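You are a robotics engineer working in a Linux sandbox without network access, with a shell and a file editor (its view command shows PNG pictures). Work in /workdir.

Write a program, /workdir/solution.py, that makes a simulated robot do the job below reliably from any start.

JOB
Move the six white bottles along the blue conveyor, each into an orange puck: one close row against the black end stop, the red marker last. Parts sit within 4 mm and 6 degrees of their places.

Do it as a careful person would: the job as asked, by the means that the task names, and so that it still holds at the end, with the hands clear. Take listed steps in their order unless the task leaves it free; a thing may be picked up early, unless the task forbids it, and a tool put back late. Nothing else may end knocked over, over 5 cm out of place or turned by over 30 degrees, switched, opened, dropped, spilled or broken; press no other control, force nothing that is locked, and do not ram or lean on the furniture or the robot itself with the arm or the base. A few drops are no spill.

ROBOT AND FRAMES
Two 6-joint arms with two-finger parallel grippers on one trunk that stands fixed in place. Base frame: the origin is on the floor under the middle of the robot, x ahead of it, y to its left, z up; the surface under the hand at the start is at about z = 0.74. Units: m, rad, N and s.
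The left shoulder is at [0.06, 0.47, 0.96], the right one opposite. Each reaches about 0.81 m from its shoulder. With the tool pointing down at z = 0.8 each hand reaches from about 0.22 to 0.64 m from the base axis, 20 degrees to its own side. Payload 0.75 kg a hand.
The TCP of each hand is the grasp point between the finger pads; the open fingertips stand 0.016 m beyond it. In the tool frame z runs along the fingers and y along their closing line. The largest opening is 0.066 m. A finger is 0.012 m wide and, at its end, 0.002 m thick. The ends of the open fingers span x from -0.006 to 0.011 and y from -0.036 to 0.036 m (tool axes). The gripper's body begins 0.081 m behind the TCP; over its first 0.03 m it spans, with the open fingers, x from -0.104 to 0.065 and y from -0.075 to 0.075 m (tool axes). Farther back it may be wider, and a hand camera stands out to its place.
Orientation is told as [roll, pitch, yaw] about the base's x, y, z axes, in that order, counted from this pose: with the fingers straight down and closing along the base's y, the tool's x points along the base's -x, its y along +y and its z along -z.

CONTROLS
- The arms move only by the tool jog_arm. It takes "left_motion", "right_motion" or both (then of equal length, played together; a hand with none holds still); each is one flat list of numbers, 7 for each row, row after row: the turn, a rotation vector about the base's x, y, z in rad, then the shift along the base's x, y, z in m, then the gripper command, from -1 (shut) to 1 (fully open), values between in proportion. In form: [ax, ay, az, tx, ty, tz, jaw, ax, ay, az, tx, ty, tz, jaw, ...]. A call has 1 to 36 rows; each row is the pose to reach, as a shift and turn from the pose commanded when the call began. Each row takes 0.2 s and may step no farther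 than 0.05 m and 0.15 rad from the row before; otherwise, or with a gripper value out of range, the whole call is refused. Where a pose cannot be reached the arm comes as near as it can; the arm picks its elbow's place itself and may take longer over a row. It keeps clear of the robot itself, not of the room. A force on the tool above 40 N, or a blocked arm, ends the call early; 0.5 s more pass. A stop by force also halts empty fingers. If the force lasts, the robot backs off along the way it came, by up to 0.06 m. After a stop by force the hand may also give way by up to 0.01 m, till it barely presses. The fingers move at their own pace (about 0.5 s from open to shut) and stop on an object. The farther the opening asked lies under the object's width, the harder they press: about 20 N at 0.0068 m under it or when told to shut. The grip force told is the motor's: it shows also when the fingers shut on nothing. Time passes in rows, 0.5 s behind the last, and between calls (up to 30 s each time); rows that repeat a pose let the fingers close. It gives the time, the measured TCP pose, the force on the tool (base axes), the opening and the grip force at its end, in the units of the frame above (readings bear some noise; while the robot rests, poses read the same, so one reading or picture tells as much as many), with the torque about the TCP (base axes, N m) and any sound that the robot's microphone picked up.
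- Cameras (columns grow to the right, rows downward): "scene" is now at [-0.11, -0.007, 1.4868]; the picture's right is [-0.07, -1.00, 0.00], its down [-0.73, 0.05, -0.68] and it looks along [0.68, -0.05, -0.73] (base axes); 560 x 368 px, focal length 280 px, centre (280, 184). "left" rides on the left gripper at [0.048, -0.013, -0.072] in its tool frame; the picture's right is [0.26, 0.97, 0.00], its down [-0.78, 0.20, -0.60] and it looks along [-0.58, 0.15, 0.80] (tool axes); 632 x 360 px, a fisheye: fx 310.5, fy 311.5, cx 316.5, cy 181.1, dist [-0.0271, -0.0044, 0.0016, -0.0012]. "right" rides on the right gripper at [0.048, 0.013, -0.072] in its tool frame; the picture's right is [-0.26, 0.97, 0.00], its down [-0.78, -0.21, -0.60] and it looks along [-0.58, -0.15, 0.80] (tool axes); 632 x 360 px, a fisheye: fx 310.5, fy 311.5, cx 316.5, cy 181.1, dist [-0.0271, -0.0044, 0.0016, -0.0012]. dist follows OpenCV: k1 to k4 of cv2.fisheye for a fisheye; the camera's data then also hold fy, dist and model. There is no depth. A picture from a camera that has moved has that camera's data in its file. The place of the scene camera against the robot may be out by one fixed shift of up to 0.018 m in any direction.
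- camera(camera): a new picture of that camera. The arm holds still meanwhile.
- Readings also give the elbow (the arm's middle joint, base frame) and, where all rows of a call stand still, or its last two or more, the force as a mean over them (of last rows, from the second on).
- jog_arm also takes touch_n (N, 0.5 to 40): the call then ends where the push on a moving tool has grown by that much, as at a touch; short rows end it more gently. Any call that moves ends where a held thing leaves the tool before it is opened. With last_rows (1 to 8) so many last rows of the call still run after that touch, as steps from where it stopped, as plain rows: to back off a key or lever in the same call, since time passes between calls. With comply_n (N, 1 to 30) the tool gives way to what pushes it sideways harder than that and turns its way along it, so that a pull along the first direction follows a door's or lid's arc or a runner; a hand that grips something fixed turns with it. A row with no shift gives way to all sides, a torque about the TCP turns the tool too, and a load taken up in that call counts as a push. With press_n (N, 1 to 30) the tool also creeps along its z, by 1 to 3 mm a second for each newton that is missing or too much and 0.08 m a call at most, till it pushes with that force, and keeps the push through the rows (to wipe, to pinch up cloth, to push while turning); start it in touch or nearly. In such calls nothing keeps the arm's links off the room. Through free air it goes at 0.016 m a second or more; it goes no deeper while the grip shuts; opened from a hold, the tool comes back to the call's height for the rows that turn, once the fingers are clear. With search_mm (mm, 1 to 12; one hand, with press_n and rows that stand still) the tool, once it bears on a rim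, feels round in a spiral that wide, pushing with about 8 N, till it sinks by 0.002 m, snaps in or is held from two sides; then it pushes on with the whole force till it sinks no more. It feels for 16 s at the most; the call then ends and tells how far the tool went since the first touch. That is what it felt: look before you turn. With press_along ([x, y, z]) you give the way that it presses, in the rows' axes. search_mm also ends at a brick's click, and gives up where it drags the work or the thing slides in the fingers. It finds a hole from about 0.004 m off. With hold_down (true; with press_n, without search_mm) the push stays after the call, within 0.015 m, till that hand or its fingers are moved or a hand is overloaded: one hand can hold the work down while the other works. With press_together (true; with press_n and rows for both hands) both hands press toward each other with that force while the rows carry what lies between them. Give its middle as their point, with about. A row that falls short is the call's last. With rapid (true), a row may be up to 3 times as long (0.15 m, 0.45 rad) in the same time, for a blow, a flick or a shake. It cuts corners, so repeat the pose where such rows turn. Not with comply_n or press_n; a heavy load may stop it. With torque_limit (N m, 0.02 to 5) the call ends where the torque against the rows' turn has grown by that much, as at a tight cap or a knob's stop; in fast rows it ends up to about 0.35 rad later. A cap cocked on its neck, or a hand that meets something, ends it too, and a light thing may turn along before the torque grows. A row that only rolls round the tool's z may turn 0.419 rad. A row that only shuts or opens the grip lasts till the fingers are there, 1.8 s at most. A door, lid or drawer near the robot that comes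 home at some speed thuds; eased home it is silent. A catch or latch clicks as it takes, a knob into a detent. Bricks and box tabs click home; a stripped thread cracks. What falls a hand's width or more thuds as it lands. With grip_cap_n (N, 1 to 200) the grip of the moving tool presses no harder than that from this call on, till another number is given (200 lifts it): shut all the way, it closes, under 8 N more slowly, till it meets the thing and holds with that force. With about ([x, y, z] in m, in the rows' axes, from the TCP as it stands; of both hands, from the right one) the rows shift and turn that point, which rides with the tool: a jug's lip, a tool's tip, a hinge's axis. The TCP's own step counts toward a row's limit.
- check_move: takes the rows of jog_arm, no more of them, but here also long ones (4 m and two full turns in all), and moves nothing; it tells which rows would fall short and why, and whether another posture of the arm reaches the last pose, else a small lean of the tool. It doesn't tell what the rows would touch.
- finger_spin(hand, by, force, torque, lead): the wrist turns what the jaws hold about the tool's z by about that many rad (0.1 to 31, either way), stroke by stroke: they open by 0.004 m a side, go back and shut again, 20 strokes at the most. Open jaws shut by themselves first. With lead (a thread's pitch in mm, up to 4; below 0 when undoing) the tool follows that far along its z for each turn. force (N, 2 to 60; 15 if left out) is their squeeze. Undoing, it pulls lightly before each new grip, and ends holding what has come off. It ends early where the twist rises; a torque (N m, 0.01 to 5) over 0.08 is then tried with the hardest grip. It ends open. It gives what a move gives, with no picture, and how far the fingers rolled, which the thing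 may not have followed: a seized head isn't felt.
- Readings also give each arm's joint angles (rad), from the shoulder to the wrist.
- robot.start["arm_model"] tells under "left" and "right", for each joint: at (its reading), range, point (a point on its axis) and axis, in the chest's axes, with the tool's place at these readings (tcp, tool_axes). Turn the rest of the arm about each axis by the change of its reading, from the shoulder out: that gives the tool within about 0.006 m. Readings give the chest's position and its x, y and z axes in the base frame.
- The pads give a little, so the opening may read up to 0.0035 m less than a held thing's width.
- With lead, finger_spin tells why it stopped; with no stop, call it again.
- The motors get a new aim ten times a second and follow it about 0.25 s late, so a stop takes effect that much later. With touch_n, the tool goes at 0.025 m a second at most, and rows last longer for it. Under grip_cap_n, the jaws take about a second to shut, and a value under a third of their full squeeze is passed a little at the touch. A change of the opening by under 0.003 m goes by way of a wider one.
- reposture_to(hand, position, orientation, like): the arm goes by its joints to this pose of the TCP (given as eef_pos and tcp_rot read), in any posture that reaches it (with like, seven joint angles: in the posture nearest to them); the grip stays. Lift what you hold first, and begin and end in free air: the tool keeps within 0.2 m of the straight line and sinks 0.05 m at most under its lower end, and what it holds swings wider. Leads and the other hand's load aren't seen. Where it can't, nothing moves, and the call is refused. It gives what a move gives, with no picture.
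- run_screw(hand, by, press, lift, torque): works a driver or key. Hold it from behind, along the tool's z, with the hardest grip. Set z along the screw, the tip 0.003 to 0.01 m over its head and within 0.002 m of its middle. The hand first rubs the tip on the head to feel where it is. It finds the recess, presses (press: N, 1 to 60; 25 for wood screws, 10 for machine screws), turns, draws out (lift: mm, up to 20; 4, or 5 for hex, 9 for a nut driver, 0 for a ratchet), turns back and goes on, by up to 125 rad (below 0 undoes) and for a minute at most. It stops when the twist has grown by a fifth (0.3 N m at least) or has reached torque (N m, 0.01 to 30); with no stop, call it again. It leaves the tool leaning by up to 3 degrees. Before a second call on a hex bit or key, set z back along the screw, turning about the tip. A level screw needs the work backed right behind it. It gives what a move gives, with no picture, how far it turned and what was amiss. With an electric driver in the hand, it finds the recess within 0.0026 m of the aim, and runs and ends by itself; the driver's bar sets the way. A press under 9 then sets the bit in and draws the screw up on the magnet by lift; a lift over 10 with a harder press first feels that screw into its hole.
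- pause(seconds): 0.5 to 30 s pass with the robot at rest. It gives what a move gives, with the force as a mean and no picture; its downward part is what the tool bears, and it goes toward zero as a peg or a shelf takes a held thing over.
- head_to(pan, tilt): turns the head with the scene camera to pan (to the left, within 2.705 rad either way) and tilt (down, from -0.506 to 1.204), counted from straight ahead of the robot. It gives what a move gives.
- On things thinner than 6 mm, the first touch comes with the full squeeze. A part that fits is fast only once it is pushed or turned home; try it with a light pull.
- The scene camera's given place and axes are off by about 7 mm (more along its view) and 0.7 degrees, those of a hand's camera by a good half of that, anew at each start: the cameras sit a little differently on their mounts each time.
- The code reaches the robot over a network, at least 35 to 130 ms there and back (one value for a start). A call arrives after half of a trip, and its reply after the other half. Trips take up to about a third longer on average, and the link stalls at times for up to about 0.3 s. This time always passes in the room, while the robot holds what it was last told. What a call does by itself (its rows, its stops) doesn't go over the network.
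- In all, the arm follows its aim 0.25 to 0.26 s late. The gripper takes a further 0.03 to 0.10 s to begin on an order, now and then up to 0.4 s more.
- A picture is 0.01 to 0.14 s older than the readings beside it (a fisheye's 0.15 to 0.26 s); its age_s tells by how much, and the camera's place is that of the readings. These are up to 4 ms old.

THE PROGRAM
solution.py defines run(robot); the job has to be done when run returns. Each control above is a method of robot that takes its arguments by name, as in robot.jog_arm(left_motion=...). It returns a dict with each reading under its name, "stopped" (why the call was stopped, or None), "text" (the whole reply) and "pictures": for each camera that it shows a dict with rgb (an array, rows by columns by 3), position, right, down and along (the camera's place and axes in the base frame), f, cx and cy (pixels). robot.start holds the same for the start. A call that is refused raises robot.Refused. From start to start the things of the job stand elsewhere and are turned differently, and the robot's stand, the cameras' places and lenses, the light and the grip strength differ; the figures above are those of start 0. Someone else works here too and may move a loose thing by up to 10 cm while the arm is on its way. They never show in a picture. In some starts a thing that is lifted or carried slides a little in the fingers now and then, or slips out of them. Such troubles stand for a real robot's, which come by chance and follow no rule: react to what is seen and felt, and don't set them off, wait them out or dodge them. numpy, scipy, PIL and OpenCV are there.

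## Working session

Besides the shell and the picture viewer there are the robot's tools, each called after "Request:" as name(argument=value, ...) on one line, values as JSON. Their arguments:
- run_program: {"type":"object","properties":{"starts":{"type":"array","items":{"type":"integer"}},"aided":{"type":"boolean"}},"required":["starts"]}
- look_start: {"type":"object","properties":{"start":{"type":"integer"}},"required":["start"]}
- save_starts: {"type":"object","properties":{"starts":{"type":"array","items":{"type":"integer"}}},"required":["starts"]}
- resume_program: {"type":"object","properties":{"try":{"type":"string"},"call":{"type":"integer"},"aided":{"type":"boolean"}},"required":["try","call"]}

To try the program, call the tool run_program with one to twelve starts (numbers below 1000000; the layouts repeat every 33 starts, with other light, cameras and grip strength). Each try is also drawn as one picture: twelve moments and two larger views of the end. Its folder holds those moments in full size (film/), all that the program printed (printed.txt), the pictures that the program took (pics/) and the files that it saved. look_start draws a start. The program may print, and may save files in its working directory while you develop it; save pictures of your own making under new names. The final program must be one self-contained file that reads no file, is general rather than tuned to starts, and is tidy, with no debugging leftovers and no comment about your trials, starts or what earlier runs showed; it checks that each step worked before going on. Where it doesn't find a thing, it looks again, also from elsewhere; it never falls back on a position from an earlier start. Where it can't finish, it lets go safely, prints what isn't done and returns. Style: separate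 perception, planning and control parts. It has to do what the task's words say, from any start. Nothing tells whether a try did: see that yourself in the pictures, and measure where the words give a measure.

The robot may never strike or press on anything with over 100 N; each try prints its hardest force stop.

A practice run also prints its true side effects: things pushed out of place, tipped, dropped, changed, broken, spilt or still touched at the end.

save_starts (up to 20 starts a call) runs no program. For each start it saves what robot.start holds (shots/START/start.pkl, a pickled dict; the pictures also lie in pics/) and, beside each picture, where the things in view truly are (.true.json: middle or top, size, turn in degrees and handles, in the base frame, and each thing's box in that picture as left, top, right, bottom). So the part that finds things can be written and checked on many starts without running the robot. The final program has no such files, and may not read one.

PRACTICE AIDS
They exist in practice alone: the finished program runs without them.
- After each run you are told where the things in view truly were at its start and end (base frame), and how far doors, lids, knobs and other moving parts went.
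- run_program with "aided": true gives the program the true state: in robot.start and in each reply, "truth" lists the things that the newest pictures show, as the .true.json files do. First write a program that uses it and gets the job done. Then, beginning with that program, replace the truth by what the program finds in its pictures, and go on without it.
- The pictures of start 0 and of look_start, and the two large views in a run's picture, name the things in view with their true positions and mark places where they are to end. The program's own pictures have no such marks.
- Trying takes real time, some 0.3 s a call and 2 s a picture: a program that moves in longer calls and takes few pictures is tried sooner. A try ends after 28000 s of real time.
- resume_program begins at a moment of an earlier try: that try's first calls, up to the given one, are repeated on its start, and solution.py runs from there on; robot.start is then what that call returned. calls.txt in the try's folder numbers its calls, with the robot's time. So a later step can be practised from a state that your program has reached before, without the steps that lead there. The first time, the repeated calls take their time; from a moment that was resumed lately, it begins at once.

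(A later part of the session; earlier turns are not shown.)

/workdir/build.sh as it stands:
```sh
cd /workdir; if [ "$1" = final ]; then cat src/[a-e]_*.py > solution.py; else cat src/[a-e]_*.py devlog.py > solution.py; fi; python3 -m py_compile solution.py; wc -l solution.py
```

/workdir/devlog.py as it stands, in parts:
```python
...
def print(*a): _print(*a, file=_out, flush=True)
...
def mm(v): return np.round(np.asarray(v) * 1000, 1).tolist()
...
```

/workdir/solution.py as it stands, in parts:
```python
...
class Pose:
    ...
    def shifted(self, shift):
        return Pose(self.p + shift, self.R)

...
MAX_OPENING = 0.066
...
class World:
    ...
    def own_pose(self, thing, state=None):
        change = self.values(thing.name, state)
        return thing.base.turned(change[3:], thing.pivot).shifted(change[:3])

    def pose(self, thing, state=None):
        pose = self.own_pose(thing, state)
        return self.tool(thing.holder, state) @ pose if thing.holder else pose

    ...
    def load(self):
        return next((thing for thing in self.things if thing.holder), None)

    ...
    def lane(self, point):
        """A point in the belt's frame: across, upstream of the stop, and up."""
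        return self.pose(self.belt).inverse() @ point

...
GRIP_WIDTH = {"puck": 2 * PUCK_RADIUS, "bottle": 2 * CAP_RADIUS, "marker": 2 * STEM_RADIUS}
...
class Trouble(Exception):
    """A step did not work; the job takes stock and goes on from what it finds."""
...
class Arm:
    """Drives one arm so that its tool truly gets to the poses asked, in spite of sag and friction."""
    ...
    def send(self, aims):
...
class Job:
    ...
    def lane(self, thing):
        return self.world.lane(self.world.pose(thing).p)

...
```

Request:
run_program(starts=[17,5,1,4,18,19], aided=true)

```text
start 17: the program ran to its end; ended at 540 s after 283 calls; force stops 0; side effects: none; picture: runs/015_start17/film.png
truly, at the start (base frame, m): orange puck middle [0.354, -0.179, 0.754], turned 67.0 degrees; white bottle middle [0.568, 0.223, 0.85], turned -17.0 degrees; orange puck middle [0.43, -0.087, 0.754], turned -165.0 degrees; white bottle middle [0.564, 0.287, 0.85], turned -53.0 degrees; orange puck middle [0.437, 0.025, 0.754], turned 48.0 degrees; white bottle middle [0.566, 0.339, 0.85], turned -60.0 degrees; orange puck middle [0.315, 0.124, 0.754], turned -61.0 degrees; white bottle middle [0.564, 0.391, 0.85], turned -112.0 degrees; orange puck middle [0.504, 0.182, 0.754], turned -124.0 degrees; white bottle middle [0.565, 0.443, 0.85], turned -90.0 degrees; orange puck middle [0.467, 0.33, 0.754], turned -139.0 degrees; white bottle middle [0.567, 0.495, 0.85], turned -61.0 degrees; red lot marker middle [0.336, 0.361, 0.788], turned -67.0 degrees
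truly, at the end (base frame, m): orange puck middle [0.565, -0.265, 0.816], turned 94.0 degrees; white bottle middle [0.565, -0.265, 0.856], turned -81.0 degrees; orange puck middle [0.565, -0.214, 0.816], turned -164.0 degrees; white bottle middle [0.565, -0.215, 0.856], turned -99.0 degrees; orange puck middle [0.566, -0.163, 0.816], turned -43.0 degrees; white bottle middle [0.566, -0.164, 0.856], turned -119.0 degrees; orange puck middle [0.565, -0.114, 0.816], turned 175.0 degrees; white bottle middle [0.565, -0.113, 0.856], turned -178.0 degrees; orange puck middle [0.563, -0.064, 0.816], turned -154.0 degrees; white bottle middle [0.564, -0.065, 0.856], turned -133.0 degrees; orange puck middle [0.565, -0.014, 0.816], turned 155.0 degrees; white bottle middle [0.564, -0.014, 0.856], turned -77.0 degrees; red lot marker middle [0.566, 0.036, 0.85], turned -126.0 degrees
done

start 5: the program ran to its end; ended at 594 s after 318 calls; force stops 0; side effects: none; picture: runs/015_start5/film.png
truly, at the start (base frame, m): orange puck middle [0.328, -0.246, 0.754], turned 24.0 degrees; white bottle middle [0.567, 0.135, 0.85], turned -62.0 degrees; orange puck middle [0.493, -0.184, 0.754], turned -81.0 degrees; white bottle middle [0.564, 0.187, 0.85], turned -53.0 degrees; orange puck middle [0.341, 0.046, 0.754], turned -147.0 degrees; white bottle middle [0.566, 0.239, 0.85], turned -60.0 degrees; orange puck middle [0.415, -0.079, 0.754], turned -114.0 degrees; white bottle middle [0.564, 0.291, 0.85], turned -112.0 degrees; orange puck middle [0.497, 0.041, 0.754], turned -73.0 degrees; white bottle middle [0.565, 0.343, 0.85], turned -90.0 degrees; orange puck middle [0.419, 0.178, 0.754], turned 20.0 degrees; white bottle middle [0.567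, 0.395, 0.85], turned -61.0 degrees; red lot marker middle [0.451, 0.257, 0.788], turned -172.0 degrees; leaflet middle [0.744, -0.065, 0.873], turned -94.0 degrees
truly, at the end (base frame, m): orange puck middle [0.565, -0.364, 0.816], turned 56.0 degrees; white bottle middle [0.565, -0.364, 0.856], turned -115.0 degrees; orange puck middle [0.565, -0.313, 0.816], turned -125.0 degrees; white bottle middle [0.566, -0.314, 0.856], turned -106.0 degrees; orange puck middle [0.566, -0.213, 0.816], turned 111.0 degrees; white bottle middle [0.565, -0.264, 0.856], turned -101.0 degrees; orange puck middle [0.565, -0.263, 0.816], turned -119.0 degrees; white bottle middle [0.566, -0.212, 0.856], turned -159.0 degrees; orange puck middle [0.566, -0.163, 0.816], turned -118.0 degrees; white bottle middle [0.566, -0.163, 0.856], turned -157.0 degrees; orange puck middle [0.565, -0.113, 0.816], turned -24.0 degrees; white bottle middle [0.564, -0.113, 0.856], turned -103.0 degrees; red lot marker middle [0.565, -0.063, 0.85], turned 118.0 degrees
done

start 1: the program ran to its end; ended at 554 s after 281 calls; force stops 0; side effects: none; picture: runs/015_start1/film.png
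truly, at the start (base frame, m): orange puck middle [0.406, -0.251, 0.754], turned -39.0 degrees; white bottle middle [0.617, 0.185, 0.85], turned -62.0 degrees; orange puck middle [0.426, -0.167, 0.754], turned -19.0 degrees; white bottle middle [0.614, 0.237, 0.85], turned -53.0 degrees; orange puck middle [0.445, -0.036, 0.754], turned -7.0 degrees; white bottle middle [0.616, 0.289, 0.85], turned -60.0 degrees; orange puck middle [0.534, 0.03, 0.754], turned 135.0 degrees; white bottle middle [0.614, 0.341, 0.85], turned -112.0 degrees; orange puck middle [0.486, 0.13, 0.754], turned 41.0 degrees; white bottle middle [0.615, 0.393, 0.85], turned -90.0 degrees; orange puck middle [0.386, 0.091, 0.754], turned -94.0 degrees; white bottle middle [0.617, 0.445, 0.85], turned -61.0 degrees; red lot marker middle [0.409, 0.254, 0.788], turned 175.0 degrees
truly, at the end (base frame, m): orange puck middle [0.615, -0.315, 0.816], turned 5.0 degrees; white bottle middle [0.614, -0.315, 0.856], turned -103.0 degrees; orange puck middle [0.615, -0.265, 0.816], turned -92.0 degrees; white bottle middle [0.615, -0.265, 0.856], turned -144.0 degrees; orange puck middle [0.615, -0.214, 0.816], turned -68.0 degrees; white bottle middle [0.616, -0.215, 0.856], turned -91.0 degrees; orange puck middle [0.615, -0.113, 0.816], turned 121.0 degrees; white bottle middle [0.615, -0.165, 0.856], turned 156.0 degrees; orange puck middle [0.614, -0.064, 0.816], turned 3.0 degrees; white bottle middle [0.615, -0.114, 0.856], turned -126.0 degrees; orange puck middle [0.615, -0.164, 0.816], turned -159.0 degrees; white bottle middle [0.613, -0.064, 0.856], turned -136.0 degrees; red lot marker middle [0.617, -0.014, 0.85], turned -163.0 degrees
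done

start 4: the program ran to its end; ended at 122 s after 63 calls; force stops 0; side effects: none; picture: runs/015_start4/film.png
truly, at the start (base frame, m): orange puck middle [0.367, -0.386, 0.754], turned 75.0 degrees; white bottle middle [0.562, 0.016, 0.85], turned -1.0 degrees; orange puck middle [0.462, -0.28, 0.754], turned -120.0 degrees; white bottle middle [0.564, 0.087, 0.85], turned -53.0 degrees; orange puck middle [0.442, -0.154, 0.754], turned 65.0 degrees; white bottle middle [0.566, 0.139, 0.85], turned -60.0 degrees; orange puck middle [0.328, -0.141, 0.754], turned -111.0 degrees; white bottle middle [0.564, 0.191, 0.85], turned -112.0 degrees; orange puck middle [0.339, -0.008, 0.754], turned -95.0 degrees; white bottle middle [0.565, 0.243, 0.85], turned -90.0 degrees; orange puck middle [0.495, -0.06, 0.754], turned 150.0 degrees; white bottle middle [0.567, 0.295, 0.85], turned -61.0 degrees; red lot marker middle [0.431, 0.067, 0.788], turned -144.0 degrees
truly, at the end (base frame, m): orange puck middle [0.566, -0.465, 0.816], turned 131.0 degrees; white bottle middle [0.562, 0.016, 0.85], turned -1.0 degrees; orange puck middle [0.547, -0.351, 0.825], turned -81.0 degrees; white bottle middle [0.564, 0.087, 0.85], turned -53.0 degrees; orange puck middle [0.442, -0.154, 0.754], turned 65.0 degrees; white bottle middle [0.566, 0.139, 0.85], turned -60.0 degrees; orange puck middle [0.566, -0.416, 0.816], turned -106.0 degrees; white bottle middle [0.564, 0.191, 0.85], turned -112.0 degrees; orange puck middle [0.339, -0.008, 0.754], turned -95.0 degrees; white bottle middle [0.565, 0.243, 0.85], turned -90.0 degrees; orange puck middle [0.495, -0.06, 0.754], turned 150.0 degrees; white bottle middle [0.567, 0.295, 0.85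], turned -61.0 degrees; red lot marker middle [0.431, 0.067, 0.788], turned -144.0 degrees
done

start 18: the program ran to its end; ended at 165 s after 99 calls; force stops 0; side effects: none; picture: runs/015_start18/film.png
truly, at the start (base frame, m): orange puck middle [0.392, -0.219, 0.754], turned -67.0 degrees; white bottle middle [0.567, 0.135, 0.85], turned -62.0 degrees; orange puck middle [0.278, -0.048, 0.754], turned 49.0 degrees; white bottle middle [0.564, 0.187, 0.85], turned -53.0 degrees; orange puck middle [0.484, -0.174, 0.754], turned -85.0 degrees; white bottle middle [0.566, 0.239, 0.85], turned -60.0 degrees; orange puck middle [0.466, -0.061, 0.754], turned -172.0 degrees; white bottle middle [0.564, 0.291, 0.85], turned -112.0 degrees; orange puck middle [0.5, 0.122, 0.754], turned 134.0 degrees; white bottle middle [0.565, 0.343, 0.85], turned -90.0 degrees; orange puck middle [0.396, 0.066, 0.754], turned 48.0 degrees; white bottle middle [0.567, 0.395, 0.85], turned -61.0 degrees; red lot marker middle [0.307, 0.227, 0.788], turned 164.0 degrees
truly, at the end (base frame, m): orange puck middle [0.567, -0.365, 0.816], turned -31.0 degrees; white bottle middle [0.561, 0.134, 0.85], turned -50.0 degrees; orange puck middle [0.566, -0.315, 0.816], turned 44.0 degrees; white bottle middle [0.564, 0.187, 0.85], turned -53.0 degrees; orange puck middle [0.566, -0.264, 0.816], turned -72.0 degrees; white bottle middle [0.566, 0.239, 0.85], turned -60.0 degrees; orange puck middle [0.466, -0.061, 0.754], turned -172.0 degrees; white bottle middle [0.564, 0.291, 0.85], turned -112.0 degrees; orange puck middle [0.5, 0.122, 0.754], turned 134.0 degrees; white bottle middle [0.565, 0.343, 0.85], turned -90.0 degrees; orange puck middle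 [0.396, 0.066, 0.754], turned 48.0 degrees; white bottle middle [0.567, 0.395, 0.85], turned -61.0 degrees; red lot marker middle [0.307, 0.227, 0.788], turned 164.0 degrees
done

start 19: the program ran to its end; ended at 130 s after 69 calls; force stops 0; side effects: none; picture: runs/015_start19/film.png
truly, at the start (base frame, m): orange puck middle [0.361, -0.287, 0.754], turned 57.0 degrees; white bottle middle [0.559, 0.108, 0.85], turned -66.0 degrees; orange puck middle [0.366, -0.008, 0.754], turned 76.0 degrees; white bottle middle [0.564, 0.187, 0.85], turned -53.0 degrees; orange puck middle [0.461, -0.08, 0.754], turned 84.0 degrees; white bottle middle [0.566, 0.239, 0.85], turned -60.0 degrees; orange puck middle [0.458, -0.001, 0.754], turned -173.0 degrees; white bottle middle [0.564, 0.291, 0.85], turned -112.0 degrees; orange puck middle [0.452, 0.113, 0.754], turned -112.0 degrees; white bottle middle [0.565, 0.343, 0.85], turned -90.0 degrees; orange puck middle [0.364, 0.09, 0.754], turned -11.0 degrees; white bottle middle [0.567, 0.395, 0.85], turned -61.0 degrees; red lot marker middle [0.42, 0.197, 0.788], turned -120.0 degrees; leaflet middle [0.755, -0.073, 0.873], turned -97.0 degrees
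truly, at the end (base frame, m): orange puck middle [0.565, -0.364, 0.816], turned 105.0 degrees; white bottle middle [0.559, 0.108, 0.85], turned -66.0 degrees; orange puck middle [0.565, -0.314, 0.816], turned 67.0 degrees; white bottle middle [0.564, 0.187, 0.85], turned -53.0 degrees; orange puck middle [0.449, -0.241, 0.754], turned 118.0 degrees; white bottle middle [0.566, 0.239, 0.85], turned -60.0 degrees; orange puck middle [0.458, -0.001, 0.754], turned -173.0 degrees; white bottle middle [0.564, 0.291, 0.85], turned -112.0 degrees; orange puck middle [0.452, 0.113, 0.754], turned -112.0 degrees; white bottle middle [0.565, 0.343, 0.85], turned -90.0 degrees; orange puck middle [0.364, 0.09, 0.754], turned -11.0 degrees; white bottle middle [0.567, 0.395, 0.85], turned -61.0 degrees; red lot marker middle [0.42, 0.197, 0.788], turned -120.0 degrees
done
```

```bash
cd /workdir; for s in 4 18 19; do echo "== $s"; tail -32 runs/015_start$s/out.txt | cut -c1-190; done; for s in 17 5 1; do echo "== $s"; grep -E "Trouble|ROW|SHIFT|STOPPED|Error|^sim|LOCATE|RIGHT|one" runs/015_start$s/out.txt | cut -c1-220; done
```

```text
== 4
   settle [1.7, 1.0, 1.8] [-0.8, -0.3, 1.6] 1 
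   gripped 0.049 33.0 true [461, -281, 754] t0 err [1.0, 2.1, 0.0]
   STOPPED 46 stopped in row 16 (right hand): the held thing left the tool; the commanded pose is now the measured one
Trouble: the right arm stopped in row 16 (right hand): the held thing left the tool; the commanded pose is now the measured one
   53 look right .C.CCM....... [567.6, -489.5]
   55 look right .CCCCC....... [567.5, -489.3]
   61 look right .CCCCC....... [567.5, -489.3]
Traceback (most recent call last):
  File "solution.py", line 2124, in run
    _R['r'] = Logged(robot); _run(_R['r'])
                             ~~~~^^^^^^^^^
  File "solution.py", line 2054, in run
    Job(robot).run()
    ~~~~~~~~~~~~~~^^
  File "solution.py", line 2046, in run
    self.work()
    ~~~~~~~~~^^
  File "solution.py", line 2002, in work
    self.search()
    ~~~~~~~~~~~^^
  File "solution.py", line 1896, in search
    world.locate(thing, hands.active, picture)
    ~~~~~~~~~~~~^^^^^^^^^^^^^^^^^^^^^^^^^^^^^^
  File "solution.py", line 2097, in g
    after(r, b, *a, **k)
    ~~~~~^^^^^^^^^^^^^^^
  File "solution.py", line 2110, in <lambda>
    _wrap(World, 'locate', lambda r, b, w, t, hand, pic: print('   LOCATE', t.name, 'M' * t.missing + 'U' * t.upset + 'F' * t.fallen, 'lean %.0f' % np.degrees(w.pose(t).lean()), t.support, t
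                                                                                                      ~~~~^~~~~~~~~
TypeError: can't multiply sequence by non-int of type 'numpy.bool'

sim 121.8 calls 64 pictures 15 real 150 cpu 22
== 18
   settle [1.7, -1.9, 6.0] [0.0, 1.2, -2.9] 2 
   gripped 0.0275 19.8 true [566, 135, 850] t0 err [-2.2, 0.0, 0.2]
   STOPPED 82 stopped in row 9 (left hand): the held thing left the tool; the commanded pose is now the measured one
Trouble: the left arm stopped in row 9 (left hand): the held thing left the tool; the commanded pose is now the measured one
   89 look left .....CCM.CCC. [562.7, -392.6]
   91 look left ..C..CCC...C. [562.7, -392.6]
   97 look left ..C..CCC...C. [562.7, -392.6]
Traceback (most recent call last):
  File "solution.py", line 2124, in run
    _R['r'] = Logged(robot); _run(_R['r'])
                             ~~~~^^^^^^^^^
  File "solution.py", line 2054, in run
    Job(robot).run()
    ~~~~~~~~~~~~~~^^
  File "solution.py", line 2046, in run
    self.work()
    ~~~~~~~~~^^
  File "solution.py", line 2002, in work
    self.search()
    ~~~~~~~~~~~^^
  File "solution.py", line 1896, in search
    world.locate(thing, hands.active, picture)
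    ~~~~~~~~~~~~^^^^^^^^^^^^^^^^^^^^^^^^^^^^^^
  File "solution.py", line 2097, in g
    after(r, b, *a, **k)
    ~~~~~^^^^^^^^^^^^^^^
  File "solution.py", line 2110, in <lambda>
    _wrap(World, 'locate', lambda r, b, w, t, hand, pic: print('   LOCATE', t.name, 'M' * t.missing + 'U' * t.upset + 'F' * t.fallen, 'lean %.0f' % np.degrees(w.pose(t).lean()), t.support, t
                                                                                                      ~~~~^~~~~~~~~
TypeError: can't multiply sequence by non-int of type 'numpy.bool'

sim 164.7 calls 100 pictures 22 real 204 cpu 28
== 19
   settle [1.6, 0.5, 1.0] [1.6, 0.5, 1.0] 0 
   gripped 0.0489 24.1 true [462, -80, 754] t0 err [2.5, 5.4, 0.0]
   STOPPED 52 stopped in row 20 (right hand): the held thing left the tool; the commanded pose is now the measured one
Trouble: the right arm stopped in row 20 (right hand): the held thing left the tool; the commanded pose is now the measured one
   59 look right ..MCC........ [570.8, -385.5]
   61 look right ..CCC........ [570.8, -385.4]
   67 look right ..CCC........ [570.8, -385.4]
Traceback (most recent call last):
  File "solution.py", line 2124, in run
    _R['r'] = Logged(robot); _run(_R['r'])
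                             ~~~~^^^^^^^^^
  File "solution.py", line 2054, in run
    Job(robot).run()
    ~~~~~~~~~~~~~~^^
  File "solution.py", line 2046, in run
    self.work()
    ~~~~~~~~~^^
  File "solution.py", line 2002, in work
    self.search()
    ~~~~~~~~~~~^^
  File "solution.py", line 1896, in search
    world.locate(thing, hands.active, picture)
    ~~~~~~~~~~~~^^^^^^^^^^^^^^^^^^^^^^^^^^^^^^
  File "solution.py", line 2097, in g
    after(r, b, *a, **k)
    ~~~~~^^^^^^^^^^^^^^^
  File "solution.py", line 2110, in <lambda>
    _wrap(World, 'locate', lambda r, b, w, t, hand, pic: print('   LOCATE', t.name, 'M' * t.missing + 'U' * t.upset + 'F' * t.fallen, 'lean %.0f' % np.degrees(w.pose(t).lean()), t.support, t
                                                                                                      ~~~~^~~~~~~~~
TypeError: can't multiply sequence by non-int of type 'numpy.bool'

sim 129.9 calls 70 pictures 17 real 165 cpu 26
== 17
   ROW [[0.2, 0.3], [-0.5, 0.5], [0.6, 1.0], [-0.4, 0.5], [-1.6, -0.1], [-0.3, 0.0], [1.0, -0.1]] [[0.3, -0.3], [0.1, -0.3], [1.0, 0.3], [0.6, 0.4], [-0.7, -0.9], [-0.3, -0.2]]
Done: six bottles in pucks and the marker stand in a close row.
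sim 540.3 calls 284 pictures 70 real 750 cpu 72
== 5
   ROW [[-0.1, 0.6], [-0.3, 1.0], [-0.4, 0.9], [0.6, 1.5], [0.5, 1.1], [-0.8, 0.4], [-0.0, 1.2]] [[0.3, 0.8], [0.9, 0.7], [0.3, 0.5], [1.1, 1.8], [1.1, 0.2], [-0.4, 0.3]]
Done: six bottles in pucks and the marker stand in a close row.
sim 593.8 calls 319 pictures 79 real 825 cpu 81
== 1
   ROW [[-0.2, 0.5], [0.4, 0.5], [0.6, 1.1], [0.5, 0.7], [0.1, 1.5], [-1.3, 0.8], [2.3, 0.1]] [[-0.1, 0.6], [0.5, 0.4], [1.3, 0.3], [1.1, 0.0], [0.5, 0.6], [-1.0, 0.3]]
Done: six bottles in pucks and the marker stand in a close row.
sim 554.4 calls 282 pictures 73 real 775 cpu 78
```

```bash
cd /workdir && sed -i "s/'M' \* t.missing + 'U' \* t.upset + 'F' \* t.fallen/'M' * int(t.missing) + 'U' * int(t.upset) + 'F' * int(t.fallen)/" devlog.py && sh build.sh
```

```text
2130 solution.py
```

Request:
run_program(starts=[4,18,19,20], aided=true)

```text
start 4: the program ran to its end; ended at 636 s after 352 calls; force stops 0; side effects: none; picture: runs/016_start4/film.png
truly, at the start (base frame, m): orange puck middle [0.367, -0.386, 0.754], turned 75.0 degrees; white bottle middle [0.562, 0.016, 0.85], turned -1.0 degrees; orange puck middle [0.462, -0.28, 0.754], turned -120.0 degrees; white bottle middle [0.564, 0.087, 0.85], turned -53.0 degrees; orange puck middle [0.442, -0.154, 0.754], turned 65.0 degrees; white bottle middle [0.566, 0.139, 0.85], turned -60.0 degrees; orange puck middle [0.328, -0.141, 0.754], turned -111.0 degrees; white bottle middle [0.564, 0.191, 0.85], turned -112.0 degrees; orange puck middle [0.339, -0.008, 0.754], turned -95.0 degrees; white bottle middle [0.565, 0.243, 0.85], turned -90.0 degrees; orange puck middle [0.495, -0.06, 0.754], turned 150.0 degrees; white bottle middle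 [0.567, 0.295, 0.85], turned -61.0 degrees; red lot marker middle [0.431, 0.067, 0.788], turned -144.0 degrees
truly, at the end (base frame, m): orange puck middle [0.565, -0.464, 0.816], turned 131.0 degrees; white bottle middle [0.565, -0.464, 0.856], turned -78.0 degrees; orange puck middle [0.564, -0.365, 0.816], turned -85.0 degrees; white bottle middle [0.567, -0.415, 0.856], turned -125.0 degrees; orange puck middle [0.564, -0.315, 0.816], turned 97.0 degrees; white bottle middle [0.564, -0.365, 0.856], turned 119.0 degrees; orange puck middle [0.567, -0.414, 0.816], turned -117.0 degrees; white bottle middle [0.564, -0.314, 0.856], turned -174.0 degrees; orange puck middle [0.564, -0.264, 0.816], turned -109.0 degrees; white bottle middle [0.565, -0.264, 0.856], turned -151.0 degrees; orange puck middle [0.566, -0.214, 0.816], turned 115.0 degrees; white bottle middle [0.565, -0.214, 0.856], turned -132.0 degrees; red lot marker middle [0.565, -0.164, 0.85], turned 162.0 degrees
done

start 18: the program ran to its end; ended at 577 s after 316 calls; force stops 0; side effects: none; picture: runs/016_start18/film.png
truly, at the start (base frame, m): orange puck middle [0.392, -0.219, 0.754], turned -67.0 degrees; white bottle middle [0.567, 0.135, 0.85], turned -62.0 degrees; orange puck middle [0.278, -0.048, 0.754], turned 49.0 degrees; white bottle middle [0.564, 0.187, 0.85], turned -53.0 degrees; orange puck middle [0.484, -0.174, 0.754], turned -85.0 degrees; white bottle middle [0.566, 0.239, 0.85], turned -60.0 degrees; orange puck middle [0.466, -0.061, 0.754], turned -172.0 degrees; white bottle middle [0.564, 0.291, 0.85], turned -112.0 degrees; orange puck middle [0.5, 0.122, 0.754], turned 134.0 degrees; white bottle middle [0.565, 0.343,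 0.85], turned -90.0 degrees; orange puck middle [0.396, 0.066, 0.754], turned 48.0 degrees; white bottle middle [0.567, 0.395, 0.85], turned -61.0 degrees; red lot marker middle [0.307, 0.227, 0.788], turned 164.0 degrees
truly, at the end (base frame, m): orange puck middle [0.565, -0.364, 0.816], turned -33.0 degrees; white bottle middle [0.566, -0.365, 0.856], turned -125.0 degrees; orange puck middle [0.565, -0.313, 0.816], turned 33.0 degrees; white bottle middle [0.565, -0.314, 0.856], turned -133.0 degrees; orange puck middle [0.565, -0.264, 0.816], turned -123.0 degrees; white bottle middle [0.564, -0.265, 0.856], turned -119.0 degrees; orange puck middle [0.565, -0.214, 0.816], turned -123.0 degrees; white bottle middle [0.565, -0.214, 0.856], turned -158.0 degrees; orange puck middle [0.565, -0.113, 0.816], turned 80.0 degrees; white bottle middle [0.565, -0.163, 0.856], turned -156.0 degrees; orange puck middle [0.565, -0.163, 0.816], turned -50.0 degrees; white bottle middle [0.565, -0.113, 0.856], turned -120.0 degrees; red lot marker middle [0.566, -0.064, 0.85], turned 99.0 degrees
done

start 19: the program ran to its end; ended at 601 s after 324 calls; force stops 0; side effects: none; picture: runs/016_start19/film.png
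truly, at the start (base frame, m): orange puck middle [0.361, -0.287, 0.754], turned 57.0 degrees; white bottle middle [0.559, 0.108, 0.85], turned -66.0 degrees; orange puck middle [0.366, -0.008, 0.754], turned 76.0 degrees; white bottle middle [0.564, 0.187, 0.85], turned -53.0 degrees; orange puck middle [0.461, -0.08, 0.754], turned 84.0 degrees; white bottle middle [0.566, 0.239, 0.85], turned -60.0 degrees; orange puck middle [0.458, -0.001, 0.754], turned -173.0 degrees; white bottle middle [0.564, 0.291, 0.85], turned -112.0 degrees; orange puck middle [0.452, 0.113, 0.754], turned -112.0 degrees; white bottle middle [0.565, 0.343, 0.85], turned -90.0 degrees; orange puck middle [0.364, 0.09, 0.754], turned -11.0 degrees; white bottle middle [0.567, 0.395, 0.85], turned -61.0 degrees; red lot marker middle [0.42, 0.197, 0.788], turned -120.0 degrees; leaflet middle [0.755, -0.073, 0.873], turned -97.0 degrees
truly, at the end (base frame, m): orange puck middle [0.564, -0.365, 0.816], turned 99.0 degrees; white bottle middle [0.564, -0.365, 0.856], turned -139.0 degrees; orange puck middle [0.565, -0.315, 0.816], turned 64.0 degrees; white bottle middle [0.564, -0.315, 0.856], turned -121.0 degrees; orange puck middle [0.564, -0.265, 0.816], turned 124.0 degrees; white bottle middle [0.565, -0.264, 0.856], turned -123.0 degrees; orange puck middle [0.564, -0.213, 0.816], turned 94.0 degrees; white bottle middle [0.564, -0.213, 0.856], turned -159.0 degrees; orange puck middle [0.564, -0.113, 0.816], turned -141.0 degrees; white bottle middle [0.567, -0.163, 0.856], turned -150.0 degrees; orange puck middle [0.566, -0.163, 0.816], turned -113.0 degrees; white bottle middle [0.564, -0.113, 0.856], turned -106.0 degrees; red lot marker middle [0.564, -0.063, 0.85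], turned -180.0 degrees
done

start 20: the program ran to its end; ended at 621 s after 344 calls; force stops 0; side effects: none; picture: runs/016_start20/film.png
truly, at the start (base frame, m): orange puck middle [0.474, -0.223, 0.754], turned -151.0 degrees; white bottle middle [0.567, 0.135, 0.85], turned -62.0 degrees; orange puck middle [0.382, -0.239, 0.754], turned -103.0 degrees; white bottle middle [0.564, 0.187, 0.85], turned -53.0 degrees; orange puck middle [0.459, -0.024, 0.754], turned -157.0 degrees; white bottle middle [0.566, 0.239, 0.85], turned -60.0 degrees; orange puck middle [0.351, -0.091, 0.754], turned 144.0 degrees; white bottle middle [0.564, 0.291, 0.85], turned -112.0 degrees; orange puck middle [0.472, 0.069, 0.754], turned -54.0 degrees; white bottle middle [0.565, 0.343, 0.85], turned -90.0 degrees; orange puck middle [0.501, 0.243, 0.754], turned -107.0 degrees; white bottle middle [0.573, 0.421, 0.85], turned -85.0 degrees; red lot marker middle [0.415, 0.321, 0.788], turned 48.0 degrees
truly, at the end (base frame, m): orange puck middle [0.566, -0.265, 0.816], turned -98.0 degrees; white bottle middle [0.565, -0.364, 0.856], turned -126.0 degrees; orange puck middle [0.565, -0.364, 0.816], turned -66.0 degrees; white bottle middle [0.566, -0.314, 0.856], turned -115.0 degrees; orange puck middle [0.566, -0.213, 0.816], turned 111.0 degrees; white bottle middle [0.567, -0.264, 0.856], turned -140.0 degrees; orange puck middle [0.566, -0.314, 0.816], turned 140.0 degrees; white bottle middle [0.566, -0.214, 0.856], turned -159.0 degrees; orange puck middle [0.565, -0.163, 0.816], turned -124.0 degrees; white bottle middle [0.564, -0.164, 0.856], turned -145.0 degrees; orange puck middle [0.565, -0.112, 0.816], turned -155.0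 degrees; white bottle middle [0.565, -0.113, 0.856], turned -143.0 degrees; red lot marker middle [0.566, -0.063, 0.85], turned -25.0 degrees
done
```

```bash
cd /workdir; for s in 4 18 19 20; do echo "== $s"; grep -E "Trouble|ROW|SHIFT|Error|^sim|LOCATE|RIGHT|one" runs/016_start$s/out.txt | cut -c1-200; done; grep -A26 RIGHTING runs/016_start4/out.txt | cut -c1-200
```

```text
== 4
   STOPPED 117 stopped in row 10 (left hand): the held thing left the tool; the commanded pose is now the measured one
Trouble: the left arm stopped in row 10 (left hand): the held thing left the tool; the commanded pose is now the measured one
   LOCATE bottle 2 UF lean 92 62 62 true [468, 139, 758] t90 err [2.6, 4.5, -4.5]
   LOCATE bottle 2 F lean 90 62 62 true [468, 139, 758] t90 err [0.4, 3.9, -1.1]
128 RIGHTING bottle 2 [468.4, 142.9, 756.9] lean 90 -> ('left', [415.0, 200.0, 740.0], 200.0, 1.69, [0.0, 45.0], [-107.0, -45.0])
   ROW [[-0.5, 0.9], [1.4, 0.4], [-1.1, -0.4], [-1.4, -0.4], [-1.1, 0.1], [0.4, -0.8], [0.5, -0.2]] [[0.5, 0.6], [2.2, -0.1], [-0.3, -0.6], [-0.7, -0.0], [0.1, -0.0], [0.3, -0.0]]
Done: six bottles in pucks and the marker stand in a close row.
sim 635.6 calls 353 pictures 82 real 909 cpu 82
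== 18
   ROW [[0.2, 1.0], [-0.1, 1.6], [-0.3, 0.5], [-0.4, 0.6], [-0.2, 1.9], [0.0, 1.0], [1.0, 0.4]] [[1.4, 0.7], [0.9, 1.3], [-0.1, 0.1], [0.7, 0.5], [0.7, 1.2], [0.4, 1.2]]
Done: six bottles in pucks and the marker stand in a close row.
sim 576.8 calls 317 pictures 79 real 838 cpu 76
== 19
   ROW [[-0.9, -0.6], [-0.5, -0.5], [-0.7, -0.5], [-1.4, 1.1], [1.4, 0.6], [-0.9, 0.6], [-0.4, 0.8]] [[-0.2, -0.4], [-0.2, -0.2], [0.5, -0.0], [-0.2, 0.8], [2.1, 0.2], [-0.6, 0.1]]
Done: six bottles in pucks and the marker stand in a close row.
sim 600.5 calls 325 pictures 79 real 861 cpu 74
== 20
   ROW [[-0.4, 0.6], [0.6, 0.1], [0.8, -0.4], [0.4, 0.9], [-1.0, 0.3], [-0.5, 1.1], [0.5, 1.0]] [[0.2, 0.2], [1.3, -0.0], [1.9, -0.5], [0.9, 0.2], [-0.9, -0.4], [0.1, 0.6]]
Done: six bottles in pucks and the marker stand in a close row.
sim 620.6 calls 345 pictures 79 real 867 cpu 74
128 RIGHTING bottle 2 [468.4, 142.9, 756.9] lean 90 -> ('left', [415.0, 200.0, 740.0], 200.0, 1.69, [0.0, 45.0], [-107.0, -45.0])
   130 look left C....C.CCC... [567.1, -487.1]
   settle [0.6, 0.3, 0.1] [0.6, 0.3, 0.1] 0 
   gripped 0.027 32.8 true [469, 138, 757] t90 err [-1.3, 4.4, 1.8]
   134 look left C....C..CC... [567.1, -487.1]
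   held True shift [1.8, 4.1, 1.4] turn [-2.0, 1.3, -2.0] lean 88.0 true [468, 139, 815] t90 err [-1.3, 6.1, 1.0]
   137 look left .......CCC... [567.1, -487.1]
   held True shift [0.5, -0.2, 0.8] turn [0.1, 0.4, -0.0] lean 0.6 true [414, 196, 799] t2 err [-0.1, 5.1, 0.9]
   guide [-0.8, 1.1, -1.3] true [413, 195, 789] t3 err [1.4, 5.7, 0.9] [-4.4, 6.0, 2.4]
   guide [1.0, -0.5, 3.2] true [413, 195, 789] t3 err [2.0, 5.8, 0.9] [5.1, -7.2, -2.0]
   142 look left C......CCC... [566.9, -487.1]
   placed true [411, 193, 788] t0 err [1.8, 5.6, 0.2] off [-2.2, -1.4, -0.0]
142 bottle 2 [412.8, 198.6, 740.0] -> ('left', [295.0, -115.0, 740.0], -115.0, 1.15, [-38.0, 15.0], [-68.0, 15.0])
   144 look left CC......CC... [566.9, -487.1]
   settle [0.3, -0.2, -0.1] [0.3, -0.2, -0.1] 0 
   gripped 0.0271 32.6 true [412, 194, 788] t0 err [1.3, 5.6, 0.2]
   148 look left ..CC.C..C.... [566.9, -487.2]
   held True shift [0.4, 0.0, -0.3] turn [0.0, 0.1, -0.0] lean 0.3 true [291, -118, 798] t0 err [0.8, 3.4, 1.0]
   guide [0.2, -0.7, -0.3] true [294, -120, 790] t0 err [1.1, 4.6, 0.9] [-5.1, 11.9, -0.7]
   guide [0.0, -0.6, 2.0] true [294, -120, 788] t0 err [1.2, 4.0, 0.7] [-4.5, 11.3, 2.1]
   153 look left ...CCC..C.... [566.9, -487.1]
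   placed true [294, -120, 788] t0 err [1.1, 3.1, 0.2] off [0.1, -1.9, 0.0]
153 bottle 2 [295.1, -116.9, 740.0] -> ('right', [566.0, -358.7, 808.0], -360.3, 0.0, [56.0, -0.0], [12.0, -0.0])
   156 look right CC.C....C.... [566.9, -487.2]
   settle [-1.3, 1.9, 0.6] [-0.4, 0.8, 0.7] 1 
   gripped 0.027 32.8 true [293, -121, 788] t0 err [2.3, 4.4, 0.2]
   161 look right ..C.C.C.C.CC. [566.9, -487.2]
```

View /workdir/runs/016_start4/film.png

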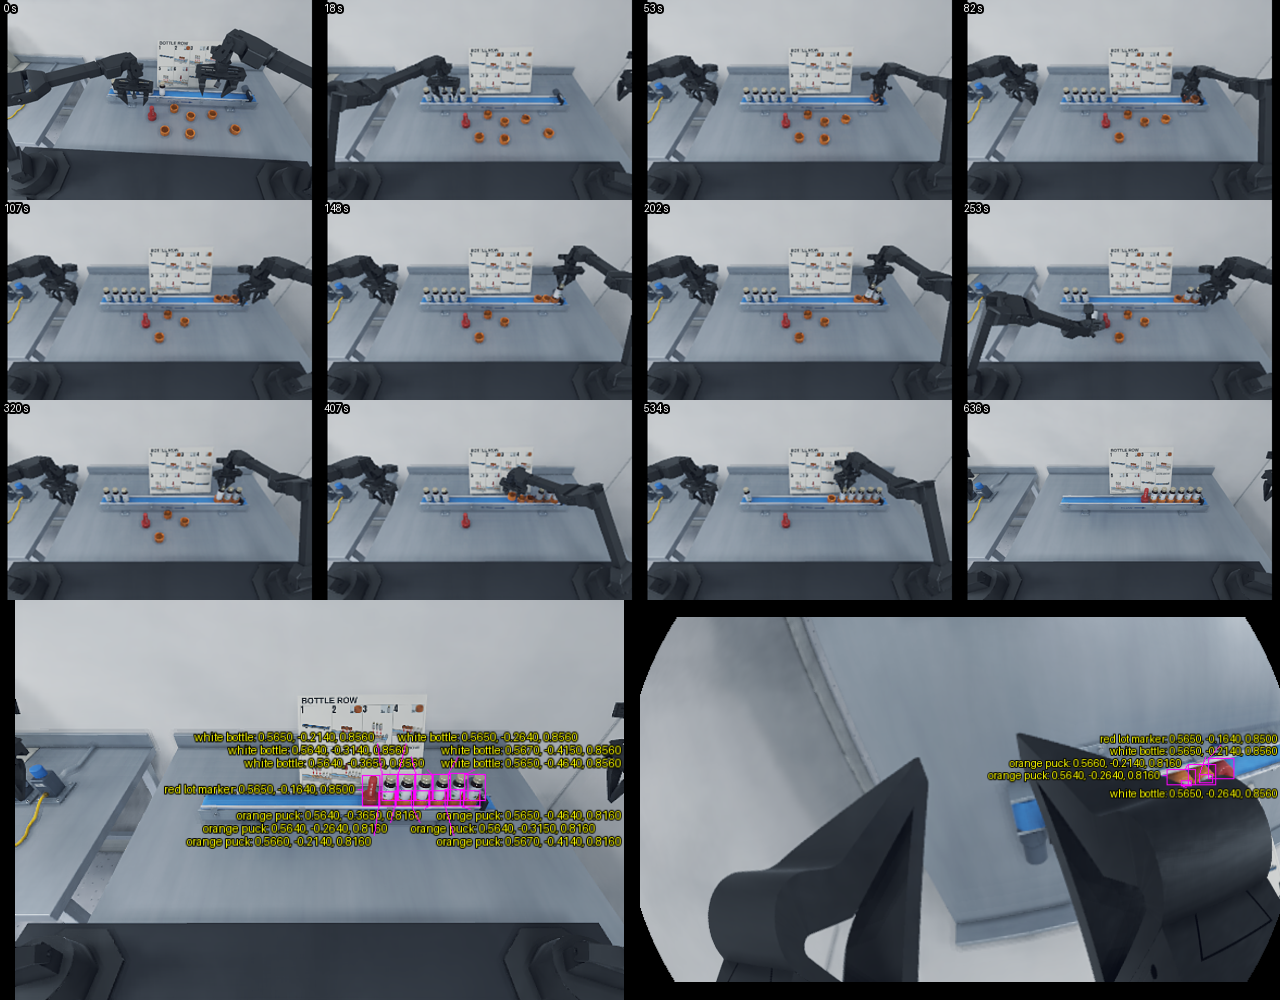

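```bash
cd /workdir && cp -r src src_016 && cat > exp6.py <<'EOF'

_follow = Arm.follow
_D = {'n': 0, 'rng': None}
def _drop_follow(arm, poses):
    w = arm.world; load = w.load()
    if _D['rng'] is None: _D['rng'] = np.random.default_rng(int(time.time() * 1e3) % 2 ** 31)
    rng = _D['rng']
    if load and load.holder == arm.hand and len(poses) > 6 and _D['n'] < 6:
        across = np.array([w.lane(p @ w.own_pose(load).p)[0] for p in poses])
        if across.min() < -0.08 and across.max() > -0.01 and rng.random() < (0.8 if load.kind == 'marker' else 0.4 if load.kind == 'puck' else 0.3):
            want = -rng.uniform(0.04, 0.09) if load.kind == 'bottle' else -rng.uniform(0.012, 0.06)
            k = int(np.argmin(np.abs(across - want)))
            last = poses[k].shifted((want - across[k]) * w.pose(w.belt).R[:, 0])
            _follow(arm, poses[:k] + [last]); _D['n'] += 1
            arm.opening = min(GRIP_WIDTH[load.kind] + 0.012, MAX_OPENING)
            try: arm.send([arm.aim] * 3)
            except Trouble: pass
            print('DROP', load.name, mm(want))
            raise Trouble('dev drop %d' % _D['n'])
    _follow(arm, poses)
Arm.follow = _drop_follow
EOF
cat src/[a-e]_*.py devlog.py exp6.py > solution.py; python3 -m py_compile solution.py
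```

```text
(no output)
```

Request:
run_program(starts=[0,2,3,6,7,9], aided=true)

```text
start 0: the program ran to its end; ended at 900 s after 480 calls; force stops 0; side effects: none; picture: runs/017_start0/film.png
truly, at the start (base frame, m): orange puck middle [0.384, -0.291, 0.754], turned 86.0 degrees; white bottle middle [0.567, 0.035, 0.85], turned -62.0 degrees; orange puck middle [0.442, -0.155, 0.754], turned 56.0 degrees; white bottle middle [0.564, 0.087, 0.85], turned -53.0 degrees; orange puck middle [0.349, -0.218, 0.754], turned -86.0 degrees; white bottle middle [0.566, 0.139, 0.85], turned -60.0 degrees; orange puck middle [0.315, -0.141, 0.754], turned 158.0 degrees; white bottle middle [0.564, 0.191, 0.85], turned -112.0 degrees; orange puck middle [0.314, -0.059, 0.754], turned -169.0 degrees; white bottle middle [0.565, 0.243, 0.85], turned -90.0 degrees; orange puck middle [0.425, -0.007, 0.754], turned -33.0 degrees; white bottle middle [0.567, 0.295, 0.85], turned -61.0 degrees; red lot marker middle [0.328, 0.102, 0.788], turned 108.0 degrees
truly, at the end (base frame, m): orange puck middle [0.564, -0.464, 0.816], turned 130.0 degrees; white bottle middle [0.565, -0.465, 0.856], turned -136.0 degrees; orange puck middle [0.566, -0.263, 0.816], turned 166.0 degrees; white bottle middle [0.564, -0.414, 0.856], turned -95.0 degrees; orange puck middle [0.564, -0.413, 0.816], turned -77.0 degrees; white bottle middle [0.565, -0.364, 0.856], turned -134.0 degrees; orange puck middle [0.565, -0.364, 0.816], turned 80.0 degrees; white bottle middle [0.565, -0.315, 0.856], turned -169.0 degrees; orange puck middle [0.565, -0.314, 0.816], turned -161.0 degrees; white bottle middle [0.566, -0.264, 0.856], turned -146.0 degrees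; orange puck middle [0.565, -0.213, 0.816], turned -37.0 degrees; white bottle middle [0.564, -0.213, 0.856], turned -126.0 degrees; red lot marker middle [0.564, -0.163, 0.85], turned 44.0 degrees
done

start 2: the program ran to its end; ended at 919 s after 479 calls; force stops 0; side effects: none; picture: runs/017_start2/film.png
truly, at the start (base frame, m): orange puck middle [0.362, -0.166, 0.754], turned 90.0 degrees; white bottle middle [0.567, 0.135, 0.85], turned -62.0 degrees; orange puck middle [0.46, -0.232, 0.754], turned -97.0 degrees; white bottle middle [0.564, 0.187, 0.85], turned -53.0 degrees; orange puck middle [0.488, -0.094, 0.754], turned -100.0 degrees; white bottle middle [0.566, 0.239, 0.85], turned -60.0 degrees; orange puck middle [0.39, -0.081, 0.754], turned -156.0 degrees; white bottle middle [0.564, 0.291, 0.85], turned -112.0 degrees; orange puck middle [0.31, 0.022, 0.754], turned 9.0 degrees; white bottle middle [0.565, 0.343, 0.85], turned -90.0 degrees; orange puck middle [0.451, 0.08, 0.754], turned -60.0 degrees; white bottle middle [0.567, 0.395, 0.85], turned -61.0 degrees; red lot marker middle [0.463, 0.175, 0.788], turned -6.0 degrees
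truly, at the end (base frame, m): orange puck middle [0.565, -0.365, 0.816], turned 119.0 degrees; white bottle middle [0.565, -0.365, 0.856], turned -126.0 degrees; orange puck middle [0.565, -0.314, 0.816], turned -69.0 degrees; white bottle middle [0.565, -0.315, 0.856], turned -144.0 degrees; orange puck middle [0.565, -0.164, 0.816], turned 14.0 degrees; white bottle middle [0.565, -0.264, 0.856], turned -112.0 degrees; orange puck middle [0.565, -0.264, 0.816], turned -154.0 degrees; white bottle middle [0.565, -0.214, 0.856], turned -158.0 degrees; orange puck middle [0.565, -0.213, 0.816], turned -139.0 degrees; white bottle middle [0.565, -0.164, 0.856], turned 157.0 degrees; orange puck middle [0.565, -0.113, 0.816], turned -77.0 degrees; white bottle middle [0.565, -0.113, 0.856], turned -113.0 degrees; red lot marker middle [0.565, -0.064, 0.85], turned -61.0 degrees
done

start 3: the program ran to its end; ended at 1308 s after 699 calls; force stops 0; side effects: none; picture: runs/017_start3/film.png
truly, at the start (base frame, m): orange puck middle [0.456, -0.248, 0.754], turned 26.0 degrees; white bottle middle [0.617, 0.185, 0.85], turned -62.0 degrees; orange puck middle [0.542, -0.11, 0.754], turned -5.0 degrees; white bottle middle [0.614, 0.237, 0.85], turned -53.0 degrees; orange puck middle [0.481, -0.007, 0.754], turned 1.0 degrees; white bottle middle [0.616, 0.289, 0.85], turned -60.0 degrees; orange puck middle [0.36, 0.04, 0.754], turned -4.0 degrees; white bottle middle [0.614, 0.341, 0.85], turned -112.0 degrees; orange puck middle [0.489, 0.112, 0.754], turned -36.0 degrees; white bottle middle [0.615, 0.393, 0.85], turned -90.0 degrees; orange puck middle [0.393, 0.213, 0.754], turned 169.0 degrees; white bottle middle [0.617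, 0.445, 0.85], turned -61.0 degrees; red lot marker middle [0.495, 0.305, 0.788], turned -36.0 degrees
truly, at the end (base frame, m): orange puck middle [0.616, -0.266, 0.816], turned -46.0 degrees; white bottle middle [0.615, -0.266, 0.856], turned -113.0 degrees; orange puck middle [0.366, -0.173, 0.754], turned -59.0 degrees; white bottle middle [0.615, -0.214, 0.856], turned -140.0 degrees; orange puck middle [0.615, -0.165, 0.816], turned -71.0 degrees; white bottle middle [0.615, -0.165, 0.856], turned -126.0 degrees; orange puck middle [0.615, -0.215, 0.816], turned 15.0 degrees; white bottle middle [0.615, -0.115, 0.856], turned 164.0 degrees; orange puck middle [0.616, -0.116, 0.816], turned -66.0 degrees; white bottle middle [0.616, -0.066, 0.856], turned -166.0 degrees; orange puck middle [0.615, -0.065, 0.816], turned 160.0 degrees; white bottle middle [0.617, 0.445, 0.85], turned -61.0 degrees; red lot marker middle [0.614, -0.015, 0.85], turned -77.0 degrees
done

start 6: the program ran to its end; ended at 951 s after 511 calls; force stops 0; side effects: none; picture: runs/017_start6/film.png
truly, at the start (base frame, m): orange puck middle [0.478, -0.173, 0.754], turned -39.0 degrees; white bottle middle [0.617, 0.235, 0.85], turned -62.0 degrees; orange puck middle [0.543, -0.069, 0.754], turned 14.0 degrees; white bottle middle [0.614, 0.287, 0.85], turned -53.0 degrees; orange puck middle [0.454, 0.075, 0.754], turned 114.0 degrees; white bottle middle [0.616, 0.339, 0.85], turned -60.0 degrees; orange puck middle [0.541, 0.034, 0.754], turned 159.0 degrees; white bottle middle [0.614, 0.391, 0.85], turned -112.0 degrees; orange puck middle [0.453, 0.171, 0.754], turned 154.0 degrees; white bottle middle [0.615, 0.443, 0.85], turned -90.0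 degrees; orange puck middle [0.526, 0.281, 0.754], turned 163.0 degrees; white bottle middle [0.617, 0.495, 0.85], turned -61.0 degrees; red lot marker middle [0.308, 0.184, 0.788], turned -34.0 degrees
truly, at the end (base frame, m): orange puck middle [0.615, -0.265, 0.816], turned -4.0 degrees; white bottle middle [0.615, -0.265, 0.856], turned -105.0 degrees; orange puck middle [0.615, -0.215, 0.816], turned -21.0 degrees; white bottle middle [0.616, -0.215, 0.856], turned -77.0 degrees; orange puck middle [0.616, -0.164, 0.816], turned 110.0 degrees; white bottle middle [0.617, -0.165, 0.856], turned -144.0 degrees; orange puck middle [0.615, -0.113, 0.816], turned 84.0 degrees; white bottle middle [0.616, -0.114, 0.856], turned 17.0 degrees; orange puck middle [0.615, -0.063, 0.816], turned -162.0 degrees; white bottle middle [0.615, -0.064, 0.856], turned 176.0 degrees; orange puck middle [0.614, -0.014, 0.816], turned 125.0 degrees; white bottle middle [0.614, -0.014, 0.856], turned -75.0 degrees; red lot marker middle [0.615, 0.036, 0.85], turned 7.0 degrees
done

start 7: the program ran to its end; ended at 1063 s after 580 calls; force stops 0; side effects: none; picture: runs/017_start7/film.png
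truly, at the start (base frame, m): orange puck middle [0.386, -0.332, 0.754], turned 92.0 degrees; white bottle middle [0.567, 0.135, 0.85], turned -62.0 degrees; orange puck middle [0.458, -0.214, 0.754], turned 91.0 degrees; white bottle middle [0.564, 0.187, 0.85], turned -53.0 degrees; orange puck middle [0.289, -0.042, 0.754], turned 173.0 degrees; white bottle middle [0.566, 0.239, 0.85], turned -60.0 degrees; orange puck middle [0.49, -0.045, 0.754], turned 103.0 degrees; white bottle middle [0.564, 0.291, 0.85], turned -112.0 degrees; orange puck middle [0.442, 0.037, 0.754], turned 79.0 degrees; white bottle middle [0.565, 0.343, 0.85], turned -90.0 degrees; orange puck middle [0.425, 0.159, 0.754], turned -98.0 degrees; white bottle middle [0.567, 0.395, 0.85], turned -61.0 degrees; red lot marker middle [0.44, 0.282, 0.788], turned -133.0 degrees
truly, at the end (base frame, m): orange puck middle [0.567, -0.318, 0.816], turned 45.0 degrees; white bottle middle [0.567, -0.318, 0.856], turned -103.0 degrees; orange puck middle [0.565, -0.219, 0.816], turned 112.0 degrees; white bottle middle [0.566, -0.269, 0.856], turned -108.0 degrees; orange puck middle [0.566, -0.269, 0.816], turned 141.0 degrees; white bottle middle [0.566, -0.22, 0.856], turned -110.0 degrees; orange puck middle [0.565, -0.065, 0.89], turned 137.0 degrees; white bottle middle [0.566, -0.17, 0.856], turned -143.0 degrees; orange puck middle [0.565, -0.169, 0.816], turned -10.0 degrees; white bottle middle [0.568, -0.12, 0.856], turned -141.0 degrees; orange puck middle [0.567, -0.12, 0.816], turned -123.0 degrees; white bottle middle [0.567, 0.395, 0.85], turned -61.0 degrees; red lot marker middle [0.566, -0.068, 0.85], turned 160.0 degrees
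done

start 9: the program ran to its end; ended at 771 s after 424 calls; force stops 0; side effects: none; picture: runs/017_start9/film.png
truly, at the start (base frame, m): orange puck middle [0.395, -0.342, 0.754], turned 51.0 degrees; white bottle middle [0.557, 0.124, 0.85], turned 166.0 degrees; orange puck middle [0.368, -0.163, 0.754], turned -37.0 degrees; white bottle middle [0.564, 0.187, 0.85], turned -53.0 degrees; orange puck middle [0.486, -0.094, 0.754], turned 168.0 degrees; white bottle middle [0.566, 0.239, 0.85], turned -60.0 degrees; orange puck middle [0.347, -0.064, 0.754], turned -178.0 degrees; white bottle middle [0.564, 0.291, 0.85], turned -112.0 degrees; orange puck middle [0.461, 0.07, 0.754], turned 159.0 degrees; white bottle middle [0.565, 0.343, 0.85], turned -90.0 degrees; orange puck middle [0.355, 0.144, 0.754], turned -21.0 degrees; white bottle middle [0.567, 0.395, 0.85], turned -61.0 degrees; red lot marker middle [0.451, 0.249, 0.788], turned -30.0 degrees
truly, at the end (base frame, m): orange puck middle [0.565, -0.365, 0.816], turned 104.0 degrees; white bottle middle [0.565, -0.365, 0.856], turned 135.0 degrees; orange puck middle [0.565, -0.314, 0.816], turned -35.0 degrees; white bottle middle [0.565, -0.314, 0.856], turned -107.0 degrees; orange puck middle [0.565, -0.213, 0.816], turned -144.0 degrees; white bottle middle [0.565, -0.265, 0.856], turned -104.0 degrees; orange puck middle [0.565, -0.264, 0.816], turned -180.0 degrees; white bottle middle [0.565, -0.213, 0.856], turned 160.0 degrees; orange puck middle [0.564, -0.163, 0.816], turned 78.0 degrees; white bottle middle [0.564, -0.164, 0.856], turned -172.0 degrees; orange puck middle [0.564, -0.113, 0.816], turned -47.0 degrees; white bottle middle [0.565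, -0.112, 0.856], turned -116.0 degrees; red lot marker middle [0.564, -0.063, 0.85], turned -96.0 degrees
done
```

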